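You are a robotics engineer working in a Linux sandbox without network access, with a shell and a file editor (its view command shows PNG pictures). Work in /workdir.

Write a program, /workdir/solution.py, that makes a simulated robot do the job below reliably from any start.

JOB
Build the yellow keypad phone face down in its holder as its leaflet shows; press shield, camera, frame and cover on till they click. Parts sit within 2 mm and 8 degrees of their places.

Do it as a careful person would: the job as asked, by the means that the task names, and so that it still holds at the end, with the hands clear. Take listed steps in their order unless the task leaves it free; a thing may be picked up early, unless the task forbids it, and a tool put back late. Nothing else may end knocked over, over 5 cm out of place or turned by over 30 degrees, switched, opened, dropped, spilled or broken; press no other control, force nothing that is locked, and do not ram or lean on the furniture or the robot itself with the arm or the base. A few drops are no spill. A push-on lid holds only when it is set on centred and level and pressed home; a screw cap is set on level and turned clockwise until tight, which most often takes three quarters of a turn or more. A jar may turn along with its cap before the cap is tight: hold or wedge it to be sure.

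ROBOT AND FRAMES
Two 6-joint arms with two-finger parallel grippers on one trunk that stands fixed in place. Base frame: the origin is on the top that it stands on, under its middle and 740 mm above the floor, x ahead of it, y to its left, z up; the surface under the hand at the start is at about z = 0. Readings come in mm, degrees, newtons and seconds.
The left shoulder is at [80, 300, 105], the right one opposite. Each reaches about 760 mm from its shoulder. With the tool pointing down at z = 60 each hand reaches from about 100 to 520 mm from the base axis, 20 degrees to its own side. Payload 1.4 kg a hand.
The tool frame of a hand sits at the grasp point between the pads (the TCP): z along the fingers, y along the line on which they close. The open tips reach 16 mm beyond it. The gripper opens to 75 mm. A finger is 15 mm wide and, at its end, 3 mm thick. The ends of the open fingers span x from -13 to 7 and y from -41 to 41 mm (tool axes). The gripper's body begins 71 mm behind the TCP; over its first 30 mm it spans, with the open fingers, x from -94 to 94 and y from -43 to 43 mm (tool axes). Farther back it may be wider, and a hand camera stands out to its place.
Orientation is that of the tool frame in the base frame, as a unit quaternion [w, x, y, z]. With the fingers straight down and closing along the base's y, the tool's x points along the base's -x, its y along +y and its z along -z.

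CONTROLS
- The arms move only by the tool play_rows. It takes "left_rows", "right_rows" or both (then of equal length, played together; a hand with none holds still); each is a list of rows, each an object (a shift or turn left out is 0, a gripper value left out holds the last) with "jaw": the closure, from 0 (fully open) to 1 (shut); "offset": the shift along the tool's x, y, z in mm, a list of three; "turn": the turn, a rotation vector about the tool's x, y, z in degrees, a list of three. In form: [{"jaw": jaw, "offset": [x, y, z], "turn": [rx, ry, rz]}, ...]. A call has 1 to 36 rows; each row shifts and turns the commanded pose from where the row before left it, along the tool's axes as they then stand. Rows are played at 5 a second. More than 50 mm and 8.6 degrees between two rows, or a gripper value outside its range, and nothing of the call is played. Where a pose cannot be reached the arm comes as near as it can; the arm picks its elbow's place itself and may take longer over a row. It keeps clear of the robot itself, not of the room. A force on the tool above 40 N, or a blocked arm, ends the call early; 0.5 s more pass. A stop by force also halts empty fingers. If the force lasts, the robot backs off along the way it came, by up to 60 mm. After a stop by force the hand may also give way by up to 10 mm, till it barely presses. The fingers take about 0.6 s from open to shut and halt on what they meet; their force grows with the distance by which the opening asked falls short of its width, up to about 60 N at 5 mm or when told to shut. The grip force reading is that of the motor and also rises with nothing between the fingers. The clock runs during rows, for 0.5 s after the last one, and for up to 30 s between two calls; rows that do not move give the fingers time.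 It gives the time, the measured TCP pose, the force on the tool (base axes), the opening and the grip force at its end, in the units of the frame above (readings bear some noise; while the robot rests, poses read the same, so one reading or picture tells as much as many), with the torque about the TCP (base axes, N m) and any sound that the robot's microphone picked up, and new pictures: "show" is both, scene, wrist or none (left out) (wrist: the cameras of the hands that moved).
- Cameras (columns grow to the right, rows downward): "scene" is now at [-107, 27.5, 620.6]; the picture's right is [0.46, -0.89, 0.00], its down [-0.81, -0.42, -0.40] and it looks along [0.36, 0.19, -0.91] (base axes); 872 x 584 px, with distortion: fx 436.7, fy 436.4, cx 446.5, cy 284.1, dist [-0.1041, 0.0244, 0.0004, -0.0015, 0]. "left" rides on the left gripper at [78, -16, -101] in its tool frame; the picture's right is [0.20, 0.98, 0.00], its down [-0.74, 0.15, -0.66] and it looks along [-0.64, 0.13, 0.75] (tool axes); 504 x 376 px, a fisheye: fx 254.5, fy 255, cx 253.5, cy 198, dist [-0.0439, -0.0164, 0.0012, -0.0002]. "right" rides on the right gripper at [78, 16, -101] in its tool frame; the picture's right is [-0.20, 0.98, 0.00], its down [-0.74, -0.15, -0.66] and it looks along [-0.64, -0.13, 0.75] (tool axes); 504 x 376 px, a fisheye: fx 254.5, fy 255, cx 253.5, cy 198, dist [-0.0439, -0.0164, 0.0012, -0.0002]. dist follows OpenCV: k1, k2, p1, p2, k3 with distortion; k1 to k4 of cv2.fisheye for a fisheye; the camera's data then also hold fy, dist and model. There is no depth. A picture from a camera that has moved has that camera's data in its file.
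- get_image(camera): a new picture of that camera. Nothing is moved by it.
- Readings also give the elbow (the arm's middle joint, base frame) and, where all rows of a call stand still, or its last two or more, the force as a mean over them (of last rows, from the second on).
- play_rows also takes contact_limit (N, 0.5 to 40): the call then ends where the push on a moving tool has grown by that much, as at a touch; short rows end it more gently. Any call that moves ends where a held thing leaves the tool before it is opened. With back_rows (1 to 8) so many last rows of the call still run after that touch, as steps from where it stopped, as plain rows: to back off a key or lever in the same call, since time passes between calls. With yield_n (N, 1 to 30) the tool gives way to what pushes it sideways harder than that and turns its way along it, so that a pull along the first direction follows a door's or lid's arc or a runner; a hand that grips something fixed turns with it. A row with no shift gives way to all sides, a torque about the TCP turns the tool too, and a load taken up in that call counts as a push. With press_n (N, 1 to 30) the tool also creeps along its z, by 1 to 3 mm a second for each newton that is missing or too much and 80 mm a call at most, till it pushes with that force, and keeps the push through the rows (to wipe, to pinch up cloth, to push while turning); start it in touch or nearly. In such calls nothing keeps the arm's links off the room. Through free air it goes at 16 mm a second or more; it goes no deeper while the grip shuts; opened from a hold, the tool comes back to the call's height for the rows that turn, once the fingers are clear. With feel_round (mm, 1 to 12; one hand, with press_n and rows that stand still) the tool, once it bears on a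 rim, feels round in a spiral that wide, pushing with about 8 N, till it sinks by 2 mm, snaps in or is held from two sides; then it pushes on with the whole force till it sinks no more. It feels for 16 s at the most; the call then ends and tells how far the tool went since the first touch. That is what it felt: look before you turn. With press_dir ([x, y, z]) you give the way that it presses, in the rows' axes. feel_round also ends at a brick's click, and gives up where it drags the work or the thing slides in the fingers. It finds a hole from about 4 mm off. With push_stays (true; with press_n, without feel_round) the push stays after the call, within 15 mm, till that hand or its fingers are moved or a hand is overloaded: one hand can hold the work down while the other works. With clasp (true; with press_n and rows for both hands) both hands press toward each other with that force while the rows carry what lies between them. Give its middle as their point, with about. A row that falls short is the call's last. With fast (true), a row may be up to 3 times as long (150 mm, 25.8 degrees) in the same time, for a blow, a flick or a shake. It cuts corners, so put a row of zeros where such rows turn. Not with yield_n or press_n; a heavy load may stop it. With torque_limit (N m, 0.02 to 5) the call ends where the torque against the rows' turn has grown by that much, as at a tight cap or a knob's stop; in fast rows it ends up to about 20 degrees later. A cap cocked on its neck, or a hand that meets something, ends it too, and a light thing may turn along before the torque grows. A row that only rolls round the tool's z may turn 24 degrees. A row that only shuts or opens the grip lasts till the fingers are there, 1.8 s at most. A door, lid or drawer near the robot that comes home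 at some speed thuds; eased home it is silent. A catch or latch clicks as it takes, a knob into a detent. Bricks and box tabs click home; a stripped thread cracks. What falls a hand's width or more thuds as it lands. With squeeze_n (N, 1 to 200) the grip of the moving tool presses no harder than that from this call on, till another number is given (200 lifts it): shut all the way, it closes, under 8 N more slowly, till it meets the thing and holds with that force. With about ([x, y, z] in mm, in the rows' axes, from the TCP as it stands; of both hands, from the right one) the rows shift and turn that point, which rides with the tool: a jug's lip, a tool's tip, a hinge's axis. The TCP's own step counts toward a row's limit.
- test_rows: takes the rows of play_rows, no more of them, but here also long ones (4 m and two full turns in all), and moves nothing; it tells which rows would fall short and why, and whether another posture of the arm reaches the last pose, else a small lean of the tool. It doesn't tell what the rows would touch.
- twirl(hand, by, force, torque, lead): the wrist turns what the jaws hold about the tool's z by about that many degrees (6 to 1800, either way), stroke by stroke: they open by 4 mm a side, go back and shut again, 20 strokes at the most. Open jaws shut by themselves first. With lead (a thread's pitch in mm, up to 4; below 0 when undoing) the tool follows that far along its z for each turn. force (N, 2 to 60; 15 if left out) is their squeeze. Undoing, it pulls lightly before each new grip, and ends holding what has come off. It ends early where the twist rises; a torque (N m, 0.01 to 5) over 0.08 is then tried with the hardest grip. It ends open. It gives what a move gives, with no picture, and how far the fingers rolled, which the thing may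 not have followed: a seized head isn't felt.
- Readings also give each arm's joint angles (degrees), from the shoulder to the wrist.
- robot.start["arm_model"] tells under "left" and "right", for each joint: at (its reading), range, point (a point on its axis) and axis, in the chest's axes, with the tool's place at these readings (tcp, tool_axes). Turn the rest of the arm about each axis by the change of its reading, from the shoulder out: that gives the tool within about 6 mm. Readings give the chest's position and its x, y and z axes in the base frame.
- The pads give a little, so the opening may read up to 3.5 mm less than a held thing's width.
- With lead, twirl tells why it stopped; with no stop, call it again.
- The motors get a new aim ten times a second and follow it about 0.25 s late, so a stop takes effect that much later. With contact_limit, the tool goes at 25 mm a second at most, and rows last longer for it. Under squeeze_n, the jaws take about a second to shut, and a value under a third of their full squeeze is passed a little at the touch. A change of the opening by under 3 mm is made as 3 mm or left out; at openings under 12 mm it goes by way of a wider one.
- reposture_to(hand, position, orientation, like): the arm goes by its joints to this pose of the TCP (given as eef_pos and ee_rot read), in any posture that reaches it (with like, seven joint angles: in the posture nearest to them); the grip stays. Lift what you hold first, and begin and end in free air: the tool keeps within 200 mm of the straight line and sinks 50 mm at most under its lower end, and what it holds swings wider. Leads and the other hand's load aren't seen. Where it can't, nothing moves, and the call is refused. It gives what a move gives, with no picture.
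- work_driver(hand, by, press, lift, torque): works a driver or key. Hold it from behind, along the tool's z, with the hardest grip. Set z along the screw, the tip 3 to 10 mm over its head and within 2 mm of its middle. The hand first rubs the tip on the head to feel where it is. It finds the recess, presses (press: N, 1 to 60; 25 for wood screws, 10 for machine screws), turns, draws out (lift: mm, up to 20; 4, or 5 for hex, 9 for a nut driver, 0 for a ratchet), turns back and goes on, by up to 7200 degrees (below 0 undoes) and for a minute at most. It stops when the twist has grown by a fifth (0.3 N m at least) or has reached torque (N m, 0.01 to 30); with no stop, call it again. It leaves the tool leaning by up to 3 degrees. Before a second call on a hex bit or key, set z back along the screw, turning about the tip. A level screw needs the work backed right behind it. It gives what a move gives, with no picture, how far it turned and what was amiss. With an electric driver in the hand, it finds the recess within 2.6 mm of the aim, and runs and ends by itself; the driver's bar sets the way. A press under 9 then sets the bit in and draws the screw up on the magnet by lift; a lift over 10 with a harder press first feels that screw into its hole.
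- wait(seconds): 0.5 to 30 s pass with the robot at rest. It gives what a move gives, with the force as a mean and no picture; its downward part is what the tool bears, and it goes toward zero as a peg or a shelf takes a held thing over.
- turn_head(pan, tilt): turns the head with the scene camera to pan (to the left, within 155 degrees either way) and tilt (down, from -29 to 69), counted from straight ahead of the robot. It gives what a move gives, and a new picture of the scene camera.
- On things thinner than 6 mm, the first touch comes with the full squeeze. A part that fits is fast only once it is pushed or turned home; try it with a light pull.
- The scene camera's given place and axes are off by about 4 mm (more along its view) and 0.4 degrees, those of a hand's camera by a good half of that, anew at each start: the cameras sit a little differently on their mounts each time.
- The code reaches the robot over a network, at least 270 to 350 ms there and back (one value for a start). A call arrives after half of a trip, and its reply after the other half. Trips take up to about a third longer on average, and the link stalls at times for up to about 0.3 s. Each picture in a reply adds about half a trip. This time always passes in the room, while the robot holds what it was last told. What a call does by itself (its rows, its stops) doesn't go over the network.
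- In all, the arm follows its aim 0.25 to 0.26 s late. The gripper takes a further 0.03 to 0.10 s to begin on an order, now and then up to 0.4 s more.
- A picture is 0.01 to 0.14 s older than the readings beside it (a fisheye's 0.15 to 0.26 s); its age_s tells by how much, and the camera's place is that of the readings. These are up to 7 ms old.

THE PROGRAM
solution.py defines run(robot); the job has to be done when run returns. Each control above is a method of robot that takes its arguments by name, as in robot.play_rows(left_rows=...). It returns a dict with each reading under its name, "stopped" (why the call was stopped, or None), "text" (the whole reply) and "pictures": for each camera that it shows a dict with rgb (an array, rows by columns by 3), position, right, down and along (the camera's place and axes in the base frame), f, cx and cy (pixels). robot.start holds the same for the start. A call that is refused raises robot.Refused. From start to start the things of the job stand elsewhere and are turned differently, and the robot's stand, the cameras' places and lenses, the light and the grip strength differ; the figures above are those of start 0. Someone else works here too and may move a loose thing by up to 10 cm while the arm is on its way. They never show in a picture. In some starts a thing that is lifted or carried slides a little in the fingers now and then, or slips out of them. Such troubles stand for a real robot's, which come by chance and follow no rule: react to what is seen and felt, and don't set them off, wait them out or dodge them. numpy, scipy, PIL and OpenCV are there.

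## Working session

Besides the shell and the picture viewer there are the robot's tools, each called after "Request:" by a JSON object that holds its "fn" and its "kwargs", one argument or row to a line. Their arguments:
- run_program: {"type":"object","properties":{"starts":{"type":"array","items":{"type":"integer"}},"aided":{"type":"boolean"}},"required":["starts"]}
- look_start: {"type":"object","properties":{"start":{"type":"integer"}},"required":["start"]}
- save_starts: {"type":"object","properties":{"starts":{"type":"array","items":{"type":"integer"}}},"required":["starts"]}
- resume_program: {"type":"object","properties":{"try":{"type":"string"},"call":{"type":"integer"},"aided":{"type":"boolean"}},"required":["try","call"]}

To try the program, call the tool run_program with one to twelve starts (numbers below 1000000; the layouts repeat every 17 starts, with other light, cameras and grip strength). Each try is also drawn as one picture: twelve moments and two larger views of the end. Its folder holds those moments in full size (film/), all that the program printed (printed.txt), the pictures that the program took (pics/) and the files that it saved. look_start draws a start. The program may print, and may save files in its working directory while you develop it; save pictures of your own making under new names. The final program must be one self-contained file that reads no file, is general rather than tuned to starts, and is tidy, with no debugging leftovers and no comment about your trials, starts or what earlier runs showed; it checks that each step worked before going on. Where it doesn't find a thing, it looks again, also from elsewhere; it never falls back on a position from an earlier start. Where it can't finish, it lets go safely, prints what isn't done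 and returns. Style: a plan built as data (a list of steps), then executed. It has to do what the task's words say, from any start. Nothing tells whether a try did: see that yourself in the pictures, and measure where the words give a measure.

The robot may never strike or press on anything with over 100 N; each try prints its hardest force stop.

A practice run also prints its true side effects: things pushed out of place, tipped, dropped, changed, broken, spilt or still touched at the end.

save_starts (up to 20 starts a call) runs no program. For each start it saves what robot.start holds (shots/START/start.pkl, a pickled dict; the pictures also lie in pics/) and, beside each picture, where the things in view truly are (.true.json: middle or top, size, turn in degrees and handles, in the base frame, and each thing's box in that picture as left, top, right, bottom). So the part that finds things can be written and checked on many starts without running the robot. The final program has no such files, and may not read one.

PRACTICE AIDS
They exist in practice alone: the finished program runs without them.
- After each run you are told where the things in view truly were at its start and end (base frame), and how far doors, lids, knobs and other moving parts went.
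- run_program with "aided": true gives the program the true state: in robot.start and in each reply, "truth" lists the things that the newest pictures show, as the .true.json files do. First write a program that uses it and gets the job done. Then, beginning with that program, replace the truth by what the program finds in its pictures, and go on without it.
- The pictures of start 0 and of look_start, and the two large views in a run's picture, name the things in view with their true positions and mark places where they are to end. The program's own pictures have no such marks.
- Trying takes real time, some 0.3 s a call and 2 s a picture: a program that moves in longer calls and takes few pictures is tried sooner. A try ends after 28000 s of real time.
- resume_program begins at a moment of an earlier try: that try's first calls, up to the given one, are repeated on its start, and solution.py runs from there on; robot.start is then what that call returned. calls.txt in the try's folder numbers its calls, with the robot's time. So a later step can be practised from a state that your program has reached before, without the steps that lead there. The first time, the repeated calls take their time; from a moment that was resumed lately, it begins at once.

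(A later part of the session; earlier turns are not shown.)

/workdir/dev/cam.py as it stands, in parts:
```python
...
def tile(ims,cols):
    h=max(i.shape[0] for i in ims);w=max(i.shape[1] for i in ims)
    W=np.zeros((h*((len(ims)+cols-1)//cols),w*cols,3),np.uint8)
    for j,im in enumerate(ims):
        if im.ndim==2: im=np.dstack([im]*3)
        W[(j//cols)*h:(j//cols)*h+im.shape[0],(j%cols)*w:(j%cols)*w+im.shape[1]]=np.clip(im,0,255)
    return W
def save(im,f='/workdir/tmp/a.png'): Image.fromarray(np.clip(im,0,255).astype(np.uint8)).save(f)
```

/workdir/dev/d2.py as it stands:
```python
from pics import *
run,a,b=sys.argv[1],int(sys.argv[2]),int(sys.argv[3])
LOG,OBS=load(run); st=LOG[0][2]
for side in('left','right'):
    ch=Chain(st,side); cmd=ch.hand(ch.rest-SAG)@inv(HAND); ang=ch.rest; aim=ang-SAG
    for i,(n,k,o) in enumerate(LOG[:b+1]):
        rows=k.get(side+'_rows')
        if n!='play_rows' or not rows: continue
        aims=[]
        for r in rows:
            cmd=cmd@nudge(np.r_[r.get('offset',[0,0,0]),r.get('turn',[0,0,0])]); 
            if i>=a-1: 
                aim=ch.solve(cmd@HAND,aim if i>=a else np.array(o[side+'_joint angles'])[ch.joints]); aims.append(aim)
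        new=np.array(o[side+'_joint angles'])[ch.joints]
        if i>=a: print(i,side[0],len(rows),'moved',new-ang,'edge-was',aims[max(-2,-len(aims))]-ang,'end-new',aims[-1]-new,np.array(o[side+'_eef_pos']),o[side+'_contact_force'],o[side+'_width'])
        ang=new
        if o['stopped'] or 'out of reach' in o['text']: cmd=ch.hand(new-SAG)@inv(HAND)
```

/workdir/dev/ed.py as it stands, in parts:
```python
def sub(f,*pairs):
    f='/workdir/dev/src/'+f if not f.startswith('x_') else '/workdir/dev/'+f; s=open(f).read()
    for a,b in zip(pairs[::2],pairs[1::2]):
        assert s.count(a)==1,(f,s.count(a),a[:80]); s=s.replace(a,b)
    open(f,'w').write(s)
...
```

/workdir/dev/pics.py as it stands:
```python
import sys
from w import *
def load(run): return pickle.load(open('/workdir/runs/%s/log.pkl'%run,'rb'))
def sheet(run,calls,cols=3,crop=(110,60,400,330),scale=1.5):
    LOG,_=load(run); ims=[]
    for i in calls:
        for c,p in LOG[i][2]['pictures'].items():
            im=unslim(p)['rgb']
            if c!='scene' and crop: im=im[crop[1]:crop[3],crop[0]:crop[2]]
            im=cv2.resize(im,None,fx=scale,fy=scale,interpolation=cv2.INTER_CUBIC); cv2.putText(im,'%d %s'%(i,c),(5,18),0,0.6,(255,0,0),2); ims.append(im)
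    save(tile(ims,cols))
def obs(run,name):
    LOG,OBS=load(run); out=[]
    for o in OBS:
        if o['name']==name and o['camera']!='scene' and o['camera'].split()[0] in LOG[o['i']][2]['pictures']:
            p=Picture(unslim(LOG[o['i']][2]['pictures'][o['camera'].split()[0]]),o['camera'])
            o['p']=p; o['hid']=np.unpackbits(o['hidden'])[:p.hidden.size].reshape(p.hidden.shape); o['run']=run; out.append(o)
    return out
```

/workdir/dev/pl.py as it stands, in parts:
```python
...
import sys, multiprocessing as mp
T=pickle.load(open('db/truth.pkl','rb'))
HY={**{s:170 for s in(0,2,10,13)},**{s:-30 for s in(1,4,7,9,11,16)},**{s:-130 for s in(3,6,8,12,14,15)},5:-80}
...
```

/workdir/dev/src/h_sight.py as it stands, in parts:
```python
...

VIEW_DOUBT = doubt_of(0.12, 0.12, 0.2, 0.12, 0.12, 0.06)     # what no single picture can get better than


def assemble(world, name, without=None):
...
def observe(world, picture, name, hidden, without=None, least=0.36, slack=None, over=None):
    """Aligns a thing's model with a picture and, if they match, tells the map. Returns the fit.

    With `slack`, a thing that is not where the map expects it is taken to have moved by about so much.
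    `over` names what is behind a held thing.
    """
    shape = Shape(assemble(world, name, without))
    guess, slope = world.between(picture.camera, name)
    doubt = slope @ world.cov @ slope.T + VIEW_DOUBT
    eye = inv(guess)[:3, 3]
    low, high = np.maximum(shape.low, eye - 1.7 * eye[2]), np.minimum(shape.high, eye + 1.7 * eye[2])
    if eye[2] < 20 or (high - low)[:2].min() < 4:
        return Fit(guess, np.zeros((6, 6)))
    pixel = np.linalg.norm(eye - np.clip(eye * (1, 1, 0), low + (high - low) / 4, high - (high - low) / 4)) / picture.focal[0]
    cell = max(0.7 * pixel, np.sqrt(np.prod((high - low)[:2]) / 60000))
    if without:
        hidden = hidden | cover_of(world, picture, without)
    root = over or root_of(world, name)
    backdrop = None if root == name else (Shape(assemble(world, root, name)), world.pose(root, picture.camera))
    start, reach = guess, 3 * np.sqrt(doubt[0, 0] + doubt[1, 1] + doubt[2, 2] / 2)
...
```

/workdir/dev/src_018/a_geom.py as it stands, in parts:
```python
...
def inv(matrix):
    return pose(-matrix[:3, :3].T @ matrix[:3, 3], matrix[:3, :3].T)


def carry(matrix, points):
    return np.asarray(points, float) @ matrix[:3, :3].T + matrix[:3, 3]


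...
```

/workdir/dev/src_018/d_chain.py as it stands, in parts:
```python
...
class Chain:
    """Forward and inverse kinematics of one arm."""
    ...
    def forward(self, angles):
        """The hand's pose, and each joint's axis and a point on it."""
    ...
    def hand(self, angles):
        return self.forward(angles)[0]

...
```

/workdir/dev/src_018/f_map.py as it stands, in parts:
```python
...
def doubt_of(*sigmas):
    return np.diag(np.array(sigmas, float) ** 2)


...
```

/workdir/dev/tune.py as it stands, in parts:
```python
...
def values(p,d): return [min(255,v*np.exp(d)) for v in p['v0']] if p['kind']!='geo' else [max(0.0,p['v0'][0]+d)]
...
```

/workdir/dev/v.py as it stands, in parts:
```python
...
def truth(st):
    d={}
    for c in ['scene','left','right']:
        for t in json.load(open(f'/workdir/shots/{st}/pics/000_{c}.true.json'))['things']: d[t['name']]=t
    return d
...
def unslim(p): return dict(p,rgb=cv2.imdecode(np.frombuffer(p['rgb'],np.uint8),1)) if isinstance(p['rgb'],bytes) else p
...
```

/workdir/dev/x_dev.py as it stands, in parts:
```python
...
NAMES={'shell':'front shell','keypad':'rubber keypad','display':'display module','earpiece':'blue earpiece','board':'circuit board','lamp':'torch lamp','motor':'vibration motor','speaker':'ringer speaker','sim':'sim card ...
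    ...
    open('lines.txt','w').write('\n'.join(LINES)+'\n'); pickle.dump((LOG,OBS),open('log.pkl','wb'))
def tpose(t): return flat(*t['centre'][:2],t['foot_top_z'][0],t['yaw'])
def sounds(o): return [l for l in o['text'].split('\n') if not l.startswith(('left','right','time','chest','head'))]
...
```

```bash
cd /workdir/dev; python d2.py 020_start8 278 289 | cut -c1-230;  python d2.py 020_start8 315 322 | cut -c1-230; python - <<'E'
from w import *
D=pickle.load(open('db/drives.pkl','rb'))
st=pickle.load(open('/workdir/shots/1/start.pkl','rb')); ch={s:Chain(st,s) for s in('left','right')}
c=ch['right']; print(c.points, c.home[:3,3])
for j in(1,2):
    X=[];Y=[]
    for d in D:
        s=np.sign(d['aims'][-2][j]-d['aims'][-1][j]) if d['n']>=4 else 0
        if s and abs(d['aims'][-1][j]-d['aims'][-2][j])>0.1 and 0.5<s*(d['new']-d['was'])[j] and d['pos'][2]>25 and d['new'][2]>60:
            P=ch[d['side']].forward(d['new'])[2]; r=np.linalg.norm((P[3]-P[0])[:2])/100
            X.append([1,r,s,s*r]); Y.append(d['aims'][-2][j]-d['new'][j])
    X,Y=np.array(X),np.array(Y); w=np.ones(len(Y))
    for _ in range(10): b=np.linalg.lstsq(X*w[:,None],Y*w,rcond=None)[0]; e=Y-X@b; w=1/np.sqrt(1+(e/0.2)**2)
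    print(j,len(Y),b,1.48*np.median(np.abs(e)),np.percentile(X[:,1],[5,50,95]))
for el in(40,60,70,80,90,100):
    a=c.rest.copy(); a[2]=el; P=c.forward(a)[2]; print(el,np.linalg.norm(P[3]-P[1]).round(), carry(inv(c.hand(a)),P[3]), carry(inv(c.hand(a)),P[4]))
E
```

```text
278 r 22 moved [-16.3   3.3   7.2  -0.8 -28.2 101.7] edge-was [-16.82   4.04   7.14  -0.95 -28.82 102.13] end-new [-0.16  0.02 -0.42  0.2  -0.33 -0.07] [ 482.7 -361.9   63.5] [2.0, -0.6, -0.9] 39.0
279 r 5 moved [-0.2  3.4 -1.6  1.6 -1.2 -0.5] edge-was [-0.53  4.74 -2.93  2.43 -1.76 -1.1 ] end-new [ 0.01  0.64 -0.94  0.45 -0.2  -0.11] [ 481.8 -359.9   49.7] [-2.0, 1.6, -0.6] 39.0
280 r 14 moved [-0.1  2.1 -1.3  1.1 -0.4 -0.1] edge-was [-0.05  5.01 -0.7   0.36 -0.22 -0.04] end-new [ 0.05  2.91  0.6  -0.74  0.18  0.06] [ 481.2 -359.7   41.8] [-4.7, 1.2, 6.5] 38.9
281 r 7 moved [ 0.1  0.6 -1.2  1.2 -0.1  0. ] edge-was [-0.08  2.8  -0.66  0.4  -0.21 -0.05] end-new [-0.18  1.51  0.54 -0.8  -0.11 -0.05] [ 481.3 -359.1   42.9] [-5.7, 1.5, 3.8] 39.0
282 r 7 moved [-0.1  0.6 -1.2  1.3 -0.1 -0.2] edge-was [-0.11  3.27 -0.63  0.42 -0.18 -0.05] end-new [-0.01  2.    0.57 -0.89 -0.09  0.15] [ 481.2 -359.6   44.1] [-3.3, 0.7, 4.5] 38.9
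283 r 7 moved [ 0.   0.6 -1.   0.9  0.  -0.1] edge-was [-0.11  3.46 -0.66 -0.38  0.55 -0.04] end-new [-0.11  2.19  0.34 -0.89  0.15  0.06] [ 481.4 -359.8   44.6] [-5.0, 3.3, 5.2] 38.9
284 r 7 moved [ 0.1  0.8 -1.5  0.4  0.1 -0.3] edge-was [-0.12  3.43 -0.67 -0.86  0.79 -0.04] end-new [-0.21  1.99  0.8  -0.63  0.19  0.26] [ 484.3 -360.5   44.1] [-0.7, 0.3, 5.6] 39.0
285 r 7 moved [-0.1  0.8 -1.5  1.7 -0.2 -0.1] edge-was [-0.1   3.53 -0.67  1.34 -0.01 -0.05] end-new [-0.    2.09  0.81 -1.19  0.19  0.06] [ 483.5 -360.4   45.5] [-5.6, 2.8, 5.4] 38.9
286 r 7 moved [-0.1  0.6 -1.2  0.6 -0.1 -0.2] edge-was [-0.08  3.67 -0.67 -0.35 -0.   -0.03] end-new [ 0.02  2.39  0.57 -0.96  0.1   0.16] [ 484.9 -361.8   46.1] [-6.1, 2.4, 3.9] 38.9
287 r 7 moved [-0.1 -0.1  0.3 -0.4 -0.2 -0.1] edge-was [-0.11  3.83 -0.7   0.81  0.01 -0.05] end-new [-0.    3.27 -0.98  0.59  0.21  0.06] [ 485.3 -362.    45.8] [-3.6, 0.9, 6.3] 38.9
288 r 7 moved [ 0.  -0.5  1.  -0.7 -0.4  0. ] edge-was [-0.08  3.81 -0.65  1.59 -0.01 -0.05] end-new [-0.07  3.67 -1.66  1.45  0.4  -0.05] [ 485.2 -361.4   45.9] [3.3, -3.1, 8.6] 39.0
289 r 3 moved [ 0.   0.1 -0.2  0.2  0.  -0.1] edge-was [-0.    0.33 -0.06 -0.02  0.   -0.01] end-new [-0.    0.23  0.14 -0.22  0.    0.09] [ 485.4 -361.    46.1] [2.1, -1.4, 6.5] 39.0
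315 r 24 moved [-10.3  -9.9  13.2  -5.5   0.9 125.7] edge-was [-10.66 -12.76  14.42  -7.72   1.63 126.03] end-new [-0.03 -2.04  0.61 -1.7   0.23 -0.12] [ 287.  -307.2   57.6] [0.2, -1.0, 1.0] 30.7
316 r 5 moved [-0.4 -1.2  5.7 -7.2 -0.4 -0.4] edge-was [-0.65 -3.64  6.86 -9.54 -0.42 -0.78] end-new [ 0.08 -1.68  0.61 -1.87  0.29  0.08] [ 286.3 -307.1   37.8] [-1.1, -0.2, -0.2] 30.7
317 r 4 moved [0.2 0.4 0.  0.1 0.1 0.1] edge-was [ 0.08 -1.52  0.5  -2.22  0.53 -0.05] end-new [-0.11 -1.91  0.5  -1.86  0.43 -0.14] [ 285.4 -306.8   36.3] [-0.3, 0.7, 0.3] 30.7
318 r 4 moved [-0.1  0.2  0.   0.   0.   0. ] edge-was [ 0.03 -1.52  0.51 -2.21  0.58 -0.03] end-new [ 0.12 -1.72  0.51 -1.77  0.58 -0.04] [ 285.3 -306.7   35.5] [-1.4, 0.0, -0.3] 30.7
319 r 4 moved [0.  0.4 0.  0.  0.  0. ] edge-was [ 0.11 -1.49  0.5  -2.31  0.52 -0.03] end-new [ 0.11 -1.89  0.51 -1.88  0.52 -0.02] [ 285.1 -306.9   34. ] [0.9, -0.7, 0.6] 30.7
320 r 4 moved [-0.1  0.3  0.  -0.1  0.   0. ] edge-was [ 0.06 -1.46  0.51 -2.41  0.56 -0.03] end-new [ 0.15 -1.77  0.52 -1.89  0.55 -0.04] [ 285.5 -307.3   33.1] [-1.3, 0.3, 0.4] 30.7
321 r 13 moved [ 0.1  2.  -0.7  1.1 -0.1  0.1] edge-was [ 0.06  1.78  0.54 -0.06  0.53 -0.03] end-new [-0.04 -0.22  1.24 -1.16  0.63 -0.13] [ 282.2 -306.1   29. ] [-1.3, -0.5, 7.3] 30.6
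322 r 2 moved [-0.1  1.  -0.2  1.4 -0.2 -0.3] edge-was [-0.04 -0.22  1.24 -1.16  0.63 -0.13] end-new [ 0.06 -1.22  1.44 -2.56  0.83  0.17] [ 276.6 -304.4   28. ] [0.4, 0.1, 6.9] 3.7
[[  60.1 -299.9   64.1]
 [  80.1 -299.7  105. ]
 [ 196.9 -298.6  341.8]
 [ 448.6 -296.1  357.8]
 [ 485.8 -295.8  282.6]
 [ 445.2 -295.9  248.6]] [ 396.65 -294.44  101.21]
1 296 [ 0.25 -0.09  0.09  0.19] 0.19487362538603267 [1.86 3.64 4.47]
2 302 [-0.24  0.03  0.64 -0.04] 0.240627938571885 [1.85 3.66 4.47]
40 503.0 [ 43.94   0.72 258.09] [ 83.46   0.42 184.08]
60 475.0 [ 43.94   0.72 258.09] [ 83.46   0.42 184.08]
70 455.0 [ 43.94   0.72 258.09] [ 83.46   0.42 184.08]
80 432.0 [ 43.94   0.72 258.09] [ 83.46   0.42 184.08]
90 406.0 [ 43.94   0.72 258.09] [ 83.46   0.42 184.08]
100 377.0 [ 43.94   0.72 258.09] [ 83.46   0.42 184.08]
```

```bash
cd /workdir/dev; python - <<'E'
from pics import *
LOG,OBS=load('020_start8')
t=LOG[288][2]['text']; print([l for l in t.split('\n') if not l.startswith(('left','right','chest','head'))], LOG[288][2]['stopped'])
T={}
for n,k,o in LOG[:270]:
    for t in o.get('truth') or []: T[t['name']]=t
for n,t in T.items():
    if n not in NAMES.values(): print(n,t['centre'],t['size'],t['yaw'],t['foot_top_z'])
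import collections
C=collections.Counter()
import re
for r in (0,1,8,14):
    for l in open(f'/workdir/runs/020_start{r}/lines.txt'):
        if 'TROUBLE' in l: C[re.sub(r'\[\d+\] ','',l.strip())[:150]]+=1
for k,v in C.most_common(): print(v,k)
T=pickle.load(open('db/truth.pkl','rb'))
for s in (0,2,3,5,13): print(s,[(n,np.round(t['centre'][:2]).astype(int).tolist(),np.round(t['size']).astype(int).tolist()) for n,t in T[s].items() if n not in NAMES.values() and 'rack' not in n])
save(tile([unslim(LOG[7][2]['pictures']['scene'])['rgb'],cv2.resize(unslim(LOG[280][2]['pictures']['right'])['rgb'],(783,584))],2))
E
```

```text
['time: 913.1'] None
small parts rack [374.0, -278.0, 7.0] [136.0, 270.0, 13.0] -98.0 [0.0, 13.0]
sim tray packet [305.0, 375.0, 14.0] [85.0, 52.0, 28.0] -15.0 [0.0, 28.0]
clamp nut [315.0, -405.0, 12.0] [36.0, 36.0, 23.0] -90.0 [0.0, 23.0]
microscope camera [245.0, -470.0, 21.0] [48.0, 48.0, 42.0] -90.0 [0.0, 42.0]
zoom lens [330.0, -472.0, 48.0] [44.0, 44.0, 95.0] -90.0 [0.0, 95.0]
housing rack [234.0, 108.0, 7.0] [340.0, 160.0, 13.0] -79.0 [0.0, 13.0]
adapter ring [240.0, -398.0, 12.0] [36.0, 36.0, 23.0] -90.0 [0.0, 23.0]
keypad phone leaflet [634.0, -100.0, 133.0] [420.0, 193.0, 265.0] -90.0 [0.0, 265.0]
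7 TROUBLE the fingers did not close on the sim
4 TROUBLE the fingers did not close on the shield
3 TROUBLE the fingers do not get round the lamp
3 TROUBLE the sim is not where it was
3 TROUBLE the fingers did not close on the lamp
2 TROUBLE the fingers did not close on the motor
1 TROUBLE no hand can take the lamp
1 TROUBLE the left arm stopped short: stopped in row 3 (left hand): the held thing left the tool; the commanded pose is now the measured one
1 TROUBLE the fingers do not get round the sim
1 TROUBLE the fingers do not get round the earpiece
1 TROUBLE the right arm stopped short: out of reach
1 TROUBLE the right hand cannot get there
1 TROUBLE the shield has shifted
1 TROUBLE the right arm stopped short: stopped in row 4 (right hand): the held thing left the tool; the commanded pose is now the measured one
1 TROUBLE the display is not where it was
1 TROUBLE the right arm stopped short: stopped in row 7 (right hand): the held thing left the tool; the commanded pose is now the measured one
1 TROUBLE the right arm stopped short: stopped in row 5 (right hand): the held thing left the tool; the commanded pose is now the measured one
0 [('dimmer knob', [365, -242], [22, 22, 17]), ('collar', [240, -242], [36, 34, 12]), ('spacer tube', [305, -242], [30, 29, 45]), ('zoom lens', [330, -172], [44, 44, 95]), ('clamp nut', [315, -105], [36, 36, 23]), ('adapter ring', [240, -98], [36, 36, 23])]
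2 [('dimmer knob', [365, -242], [22, 22, 17]), ('spacer tube', [305, -242], [30, 29, 45]), ('collar', [240, -242], [36, 34, 12]), ('zoom lens', [330, -172], [44, 44, 95]), ('clamp nut', [315, -105], [36, 36, 23]), ('keypad phone leaflet', [634, 200], [420, 193, 265])]
3 [('sim tray packet', [305, 375], [85, 52, 28]), ('clamp nut', [315, -405], [36, 36, 23]), ('adapter ring', [240, -398], [36, 36, 23])]
5 [('clamp nut', [315, -355], [36, 36, 23]), ('zoom lens', [330, -422], [44, 44, 95]), ('adapter ring', [240, -348], [36, 36, 23]), ('microscope camera', [245, -420], [48, 48, 42])]
13 [('dimmer knob', [365, -242], [22, 22, 17]), ('collar', [240, -242], [36, 34, 12]), ('zoom lens', [330, -172], [44, 44, 95]), ('clamp nut', [315, -105], [36, 36, 23])]
```

View /workdir/tmp/a.png

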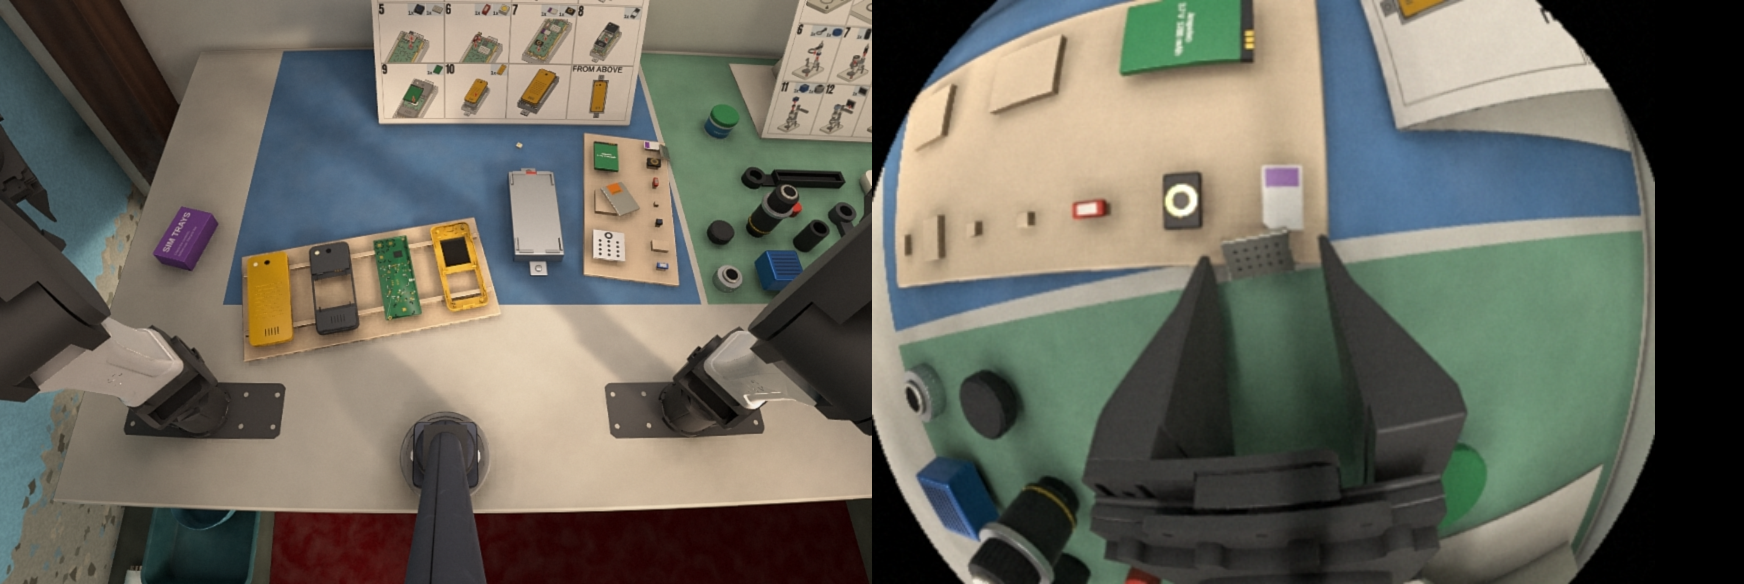

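```bash
cd /workdir/dev; cp -r src src_020; cat ed.py; python - <<'E'
from ed import *
sub('src/h_sight.py','''    doubt = slope @ world.cov @ slope.T + VIEW_DOUBT
    eye = inv(guess)[:3, 3]
''','''    eye = inv(guess)[:3, 3]
    doubt = slope @ world.cov @ slope.T + VIEW_DOUBT + np.pad(np.outer(eye, eye), (0, 3)) * RANGE_DOUBT ** 2
''','''VIEW_DOUBT = doubt_of(0.12, 0.12, 0.2, 0.12, 0.12, 0.06)     # what no single picture can get better than
''','''VIEW_DOUBT = doubt_of(0.12, 0.12, 0.2, 0.12, 0.12, 0.06)     # what no single picture can get better than
RANGE_DOUBT = 0.004                                         # the same for a thing's distance, as a share of it
''')
E
python - <<'E'
from pics import *
LOG,OBS=load('020_start8'); print(LOG[288][2]['text'][-900:])
E
cp -r src /tmp/src_a; sed 's#/workdir/dev/src/#/tmp/src_a/#' w.py > wa.py; sed 's/^from w import/from wa import/' ins1.py > ins2.py; (python ins2.py > ins2.log 2>&1 &) ; cat pl.py
```

```text
def sub(f,*pairs):
    f='/workdir/dev/src/'+f if not f.startswith('x_') else '/workdir/dev/'+f; s=open(f).read()
    for a,b in zip(pairs[::2],pairs[1::2]):
        assert s.count(a)==1,(f,s.count(a),a[:80]); s=s.replace(a,b)
    open(f,'w').write(s)
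def between(f,a,b,new):
    f='/workdir/dev/src/'+f; s=open(f).read(); i=s.index(a); j=s.index(b,i) if b else len(s); open(f,'w').write(s[:i]+new+s[j:])
eft_ee_rot: [0.208, -0.412, 0.881, 0.101]
left_contact_force: [0.1, 0.4, 0.0]
left_wrist_torque: [0.0, -0.01, 0.02]
left_width: 0.0
left_grasp_force: 0.0
left_joint angles: [-46.2, -18.9, 0.0, 111.9, 60.3, 92.2, 3.4]
left_elbow: [15.1, 253.0, 354.9]
right_eef_pos: [485.2, -361.4, 45.9]
right_ee_rot: [-0.218, 0.679, 0.672, 0.201]
right_contact_force: [3.3, -3.1, 8.6]
right_wrist_torque: [-0.92, -0.31, -0.14]
right_width: 39.0
right_grasp_force: 0.1
right_joint angles: [-24.1, 56.0, 0.0, 53.1, 87.7, 59.5, 61.9]
right_elbow: [278.0, -398.0, 253.0]
right hand out of reach, approached as far as the arm can: row 4 (row 4: joint 4 at its end (1 is at the shoulder); short by 5.0 mm and 2.0 degrees)
right joints allow a turn about the tool's z of: [50.0, 0.0]
chest position: [0.1, 0.2, 105.2]
chest axes: [[1.0, 0.0, 0.0001], [0.0, 1.0, -0.0001], [-0.0001, 0.0001, 1.0]]
head pan, tilt: [0.0, 62.0]
# planner on all layouts, with the true places
from rp import *
import sys, multiprocessing as mp
T=pickle.load(open('db/truth.pkl','rb'))
HY={**{s:170 for s in(0,2,10,13)},**{s:-30 for s in(1,4,7,9,11,16)},**{s:-130 for s in(3,6,8,12,14,15)},5:-80}
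def rigid(a,b):
    a,b=np.array(a,float),np.array(b,float); ma,mb=a.mean(0),b.mean(0); H=(b-mb).T@(a-ma); y=np.degrees(np.arctan2(H[1,0]-H[0,1],H[0,0]+H[1,1])); return flat(*(mb-turn('z',y)[:2,:2]@ma),0,y)
def bench_for(s):
    B=Bench(Fake(pickle.load(open(f'/workdir/shots/{s}/start.pkl','rb')))); W=B.world; W.put('holder',None,flat(345,HY[s],0,-90),np.eye(6))
    for h in B.hands: h.permits=lambda g:min(x.distance(carry(g,(0,0,100))) for x in B.hands)>150
    for r in(BIG,SMALL):
        ns=[n for n,p in PARTS.items() if p.rack==r and n not in('display','shield','lamp')]; k=[n for n in ns if NAMES[n] in T[s]]
        W.put(r,None,rigid([PARTS[n].slot for n in k],[T[s][NAMES[n]]['centre'][:2] for n in k]),np.eye(6))
        for n in ns: W.put(n,r,flat(*PARTS[n].slot,13),np.eye(6))
    return B,W
def job(s):
    B,W=bench_for(s); out=[]
    for n,p in PARTS.items():
        if not p.host: continue
        po=n
        if n not in W.places:
            t=T[s].get(NAMES[n])
            if not t: continue
            P=tpose(t)
            if t['tilt']>60: po=ON_SIDE[n]
            elif t['tilt']:
                best=None; R=Relief(W); u=underside(n,1.5)
                for a in range(0,360,5):
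                    Q=pose((*t['centre'][:2],t['centre'][2]-p.size[2]/2),turn((np.cos(np.radians(a)),np.sin(np.radians(a)),0),t['tilt'])@turn('z',t['yaw'])); z=carry(Q,underside(n))[:,2]; g=R.gaps(Q,u)
                    e=abs(z.min()-t['foot_top_z'][0])+2*max(0,-g.min())
                    if best is None or e<best[0]: best=e,Q
                P=best[1]
            W.put(po,None,P,np.eye(6))
        for hop in range(3):
            t0=time.time(); m=Planner(B,po,Counter()).plan(); dt=time.time()-t0
            if m is None: out.append(f'{po}: NONE {dt:.0f}s'); break
            g=m.grasp; pit=np.degrees(np.arcsin(g.hold[2,0]))
            if m.cost>22 or not m.berth.seat or hop or dt>3: out.append(f'{po}:{m.hand.side[0]}{"xy"[g.kind[0]]} p{pit:.0f} o{g.opening-PARTS[po].size[g.kind[0]]:.0f} z{g.hold[2,3]:.1f} c{m.cost:.0f}'+('' if m.berth.seat else f' ->{m.berth.host[0]}{m.berth.place[:2,3].round()}')+(f' {dt:.0f}s' if dt>2 else ''))
            if m.berth.seat: break
            W.forget(po); po=n; W.put(n,m.berth.host,flat(*m.berth.place[:2,3],6 if m.berth.place[2,3]<12 else 13,yaw_of(m.berth.place)),np.eye(6))
        W.put(n,p.host,flat(*p.seat),np.eye(6))
    return f'{s}: '+' | '.join(out)
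if __name__=='__main__':
    with mp.Pool(2) as P: print('\n'.join(P.map(job,[int(a) for a in sys.argv[1:]] or range(17),1)))Traceback (most recent call last):
  File "<stdin>", line 2, in <module>
  File "/workdir/dev/ed.py", line 2, in sub
    f='/workdir/dev/src/'+f if not f.startswith('x_') else '/workdir/dev/'+f; s=open(f).read()
                                                                                ~~~~^^^
FileNotFoundError: [Errno 2] No such file or directory: '/workdir/dev/src/src/h_sight.py'
```

```bash
cd /workdir/dev; wc -l src/*.py; cat mk.sh; cat ed.py; cat src/0_head.py src/a_geom.py src/d_chain.py
```

```text
    15 src/0_head.py
    75 src/a_geom.py
    63 src/b_shape.py
   287 src/c_vision.py
    65 src/d_chain.py
   225 src/e_things.py
    93 src/f_map.py
   215 src/g_hand.py
   118 src/h_sight.py
   133 src/i_bench.py
   183 src/j_find.py
   131 src/k_moves.py
   162 src/l_parts.py
   200 src/m_job.py
  1965 total
#!/bin/bash
cd /workdir/dev; python - "$@" <<'PY'
import glob,sys
open('../solution.py','w').write('\n\n'.join(open(f).read() for f in sorted(glob.glob('src/*.py'))+sys.argv[1:]))
PY
python -m py_compile ../solution.py
grep -q "^def run" ../solution.py || echo NO RUN; python -m pyflakes ../solution.py 2>/dev/null | head
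def sub(f,*pairs):
    f='/workdir/dev/src/'+f if not f.startswith('x_') else '/workdir/dev/'+f; s=open(f).read()
    for a,b in zip(pairs[::2],pairs[1::2]):
        assert s.count(a)==1,(f,s.count(a),a[:80]); s=s.replace(a,b)
    open(f,'w').write(s)
def between(f,a,b,new):
    f='/workdir/dev/src/'+f; s=open(f).read(); i=s.index(a); j=s.index(b,i) if b else len(s); open(f,'w').write(s[:i]+new+s[j:])
"""Builds the yellow keypad phone face down in its holder, in the order of its leaflet.

Drawn models of the parts are aligned with the cameras' pictures. A Kalman filter holds the poses of all
things together with the errors of the arms' readings, so each look also calibrates the arm that took it.
Lengths are in mm, angles in degrees and forces in N.
"""
import copy
import functools
import itertools
from collections import Counter, deque
from dataclasses import dataclass

import cv2
import numpy as np
from scipy.spatial.transform import Rotation
# ---------------------------------------------------------------- geometry


def turn(axis, degrees):
    """Rotation matrix about a named axis or a unit vector."""
    vector = np.eye(3)["xyz".index(axis)] if isinstance(axis, str) else np.asarray(axis, float)
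    return cv2.Rodrigues(vector * np.radians(degrees))[0]


def rotvec(rotation):
    """Rotation vector in degrees."""
    return Rotation.from_matrix(rotation).as_rotvec(degrees=True)


def pose(position=(0, 0, 0), rotation=None):
    matrix = np.eye(4)
    matrix[:3, 3] = position
    if rotation is not None:
        matrix[:3, :3] = rotation
    return matrix


def flat(x, y, z, yaw=0.0):
    """A level pose."""
    return pose((x, y, z), turn("z", yaw))


def raised(place, rise):
    return pose((0, 0, rise)) @ place


def inv(matrix):
    return pose(-matrix[:3, :3].T @ matrix[:3, 3], matrix[:3, :3].T)


def carry(matrix, points):
    return np.asarray(points, float) @ matrix[:3, :3].T + matrix[:3, 3]


def nudge(step):
    """The pose of a small step: shift in mm, then rotation vector in degrees."""
    return pose(step[:3], turn(step[3:], 1.0))


def step_of(matrix):
    return np.r_[matrix[:3, 3], rotvec(matrix[:3, :3])]


def yaw_of(matrix):
    return np.degrees(np.arctan2(matrix[1, 0] - matrix[0, 1], matrix[0, 0] + matrix[1, 1]))


def tilt_of(matrix):
    return np.degrees(np.arccos(np.clip(abs(matrix[2, 2]), 0, 1)))


def wrap(degrees, period=360.0):
    return (degrees + period / 2) % period - period / 2


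def upright(axes):
    """The rotation nearest to three rounded axes."""
    left, _, right = np.linalg.svd(np.array(axes, float).T)
    return left @ right


def skew(v):
    return np.array([[0, -v[2], v[1]], [v[2], 0, -v[0]], [-v[1], v[0], 0]])


def adjoint(matrix):
    """Turns a small step of a pose's frame into the same step of its parent frame."""
    rotation = matrix[:3, :3]
    lever = skew(matrix[:3, 3]) @ rotation * np.pi / 180
    return np.block([[rotation, lever], [np.zeros((3, 3)), rotation]])
# ---------------------------------------------------------------- kinematics

# The hand's frame lies between the finger ends: z up the fingers, y along their closing, x away from the camera.
HAND = pose((0, 0, 17.8), np.diag([-1.0, 1.0, -1.0]))


def hand_pose(tips, yaw, pitch=0.0):
    """The hand with its finger ends at a point, turned by yaw and pointing away from the camera by pitch."""
    return pose(tips, turn("z", yaw) @ turn("y", -pitch))


class Chain:
    """Forward and inverse kinematics of one arm."""

    def __init__(self, start, side):
        model = start["arm_model"][side]
        chest = pose(start["chest position"], upright(start["chest axes"]))
        self.joints = [index for index, axis in enumerate(model["axis"]) if any(axis)]
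        self.rest = np.array(model["at"])[self.joints]
        self.limits = np.array(model["range"])[self.joints]
        self.points = carry(chest, np.array(model["point"])[self.joints])
        axes = np.array(model["axis"])[self.joints] @ chest[:3, :3].T
        self.axes = axes / np.linalg.norm(axes, axis=1, keepdims=True)
        self.home = chest @ pose(model["tcp"], upright(model["tool_axes"])) @ HAND

    def forward(self, angles):
        """The hand's pose, and each joint's axis and a point on it."""
        link, axes, points = np.eye(4), [], []
        for axis, point, angle in zip(self.axes, self.points, angles - self.rest):
            axes.append(link[:3, :3] @ axis)
            points.append(carry(link, point))
            spin = turn(axis, angle)
            link = link @ pose(point - spin @ point, spin)
        return link @ self.home, np.array(axes), np.array(points)

    def hand(self, angles):
        return self.forward(angles)[0]

    def jacobian(self, angles, frame=np.eye(4)):
        """The small step, in its own axes, that a frame fixed to the hand takes for a degree of each joint."""
        hand, axes, points = self.forward(angles)
        place = hand @ frame
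        shifts = np.cross(axes, place[:3, 3] - points) * np.pi / 180
        return np.vstack([(shifts @ place[:3, :3]).T, (axes @ place[:3, :3]).T])

    def solve(self, goal, angles=None):
        """Joint angles for a pose of the hand whatever their limits, or None."""
        if angles is None:
            bearing = np.degrees(np.arctan2(*(goal[:2, 3] - self.points[0, :2])[::-1]))
            swing = (bearing - yaw_of(self.home)) * self.axes[0, 2]
            roll = wrap(yaw_of(goal) - bearing) * self.axes[-1, 2]
            angles = self.rest + (swing, 0, 20, -20, 0, roll)
        weights = np.array([1, 1, 1, 3, 3, 3])
        for _ in range(25):
            error = step_of(inv(self.hand(angles)) @ goal) * weights
            if np.abs(error).max() < 0.02:
                return angles
            slope = self.jacobian(angles) * weights[:, None]
            change = np.linalg.solve(slope.T @ slope + 0.02 * np.eye(6), slope.T @ error)
            angles = angles + change * min(1, 25 / np.abs(change).max())
        return None

    def room(self, angles):
        """Degrees left to the nearest end of a joint."""
        return -99.0 if angles is None else np.minimum(angles - self.limits[:, 0], self.limits[:, 1] - angles).min()
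```

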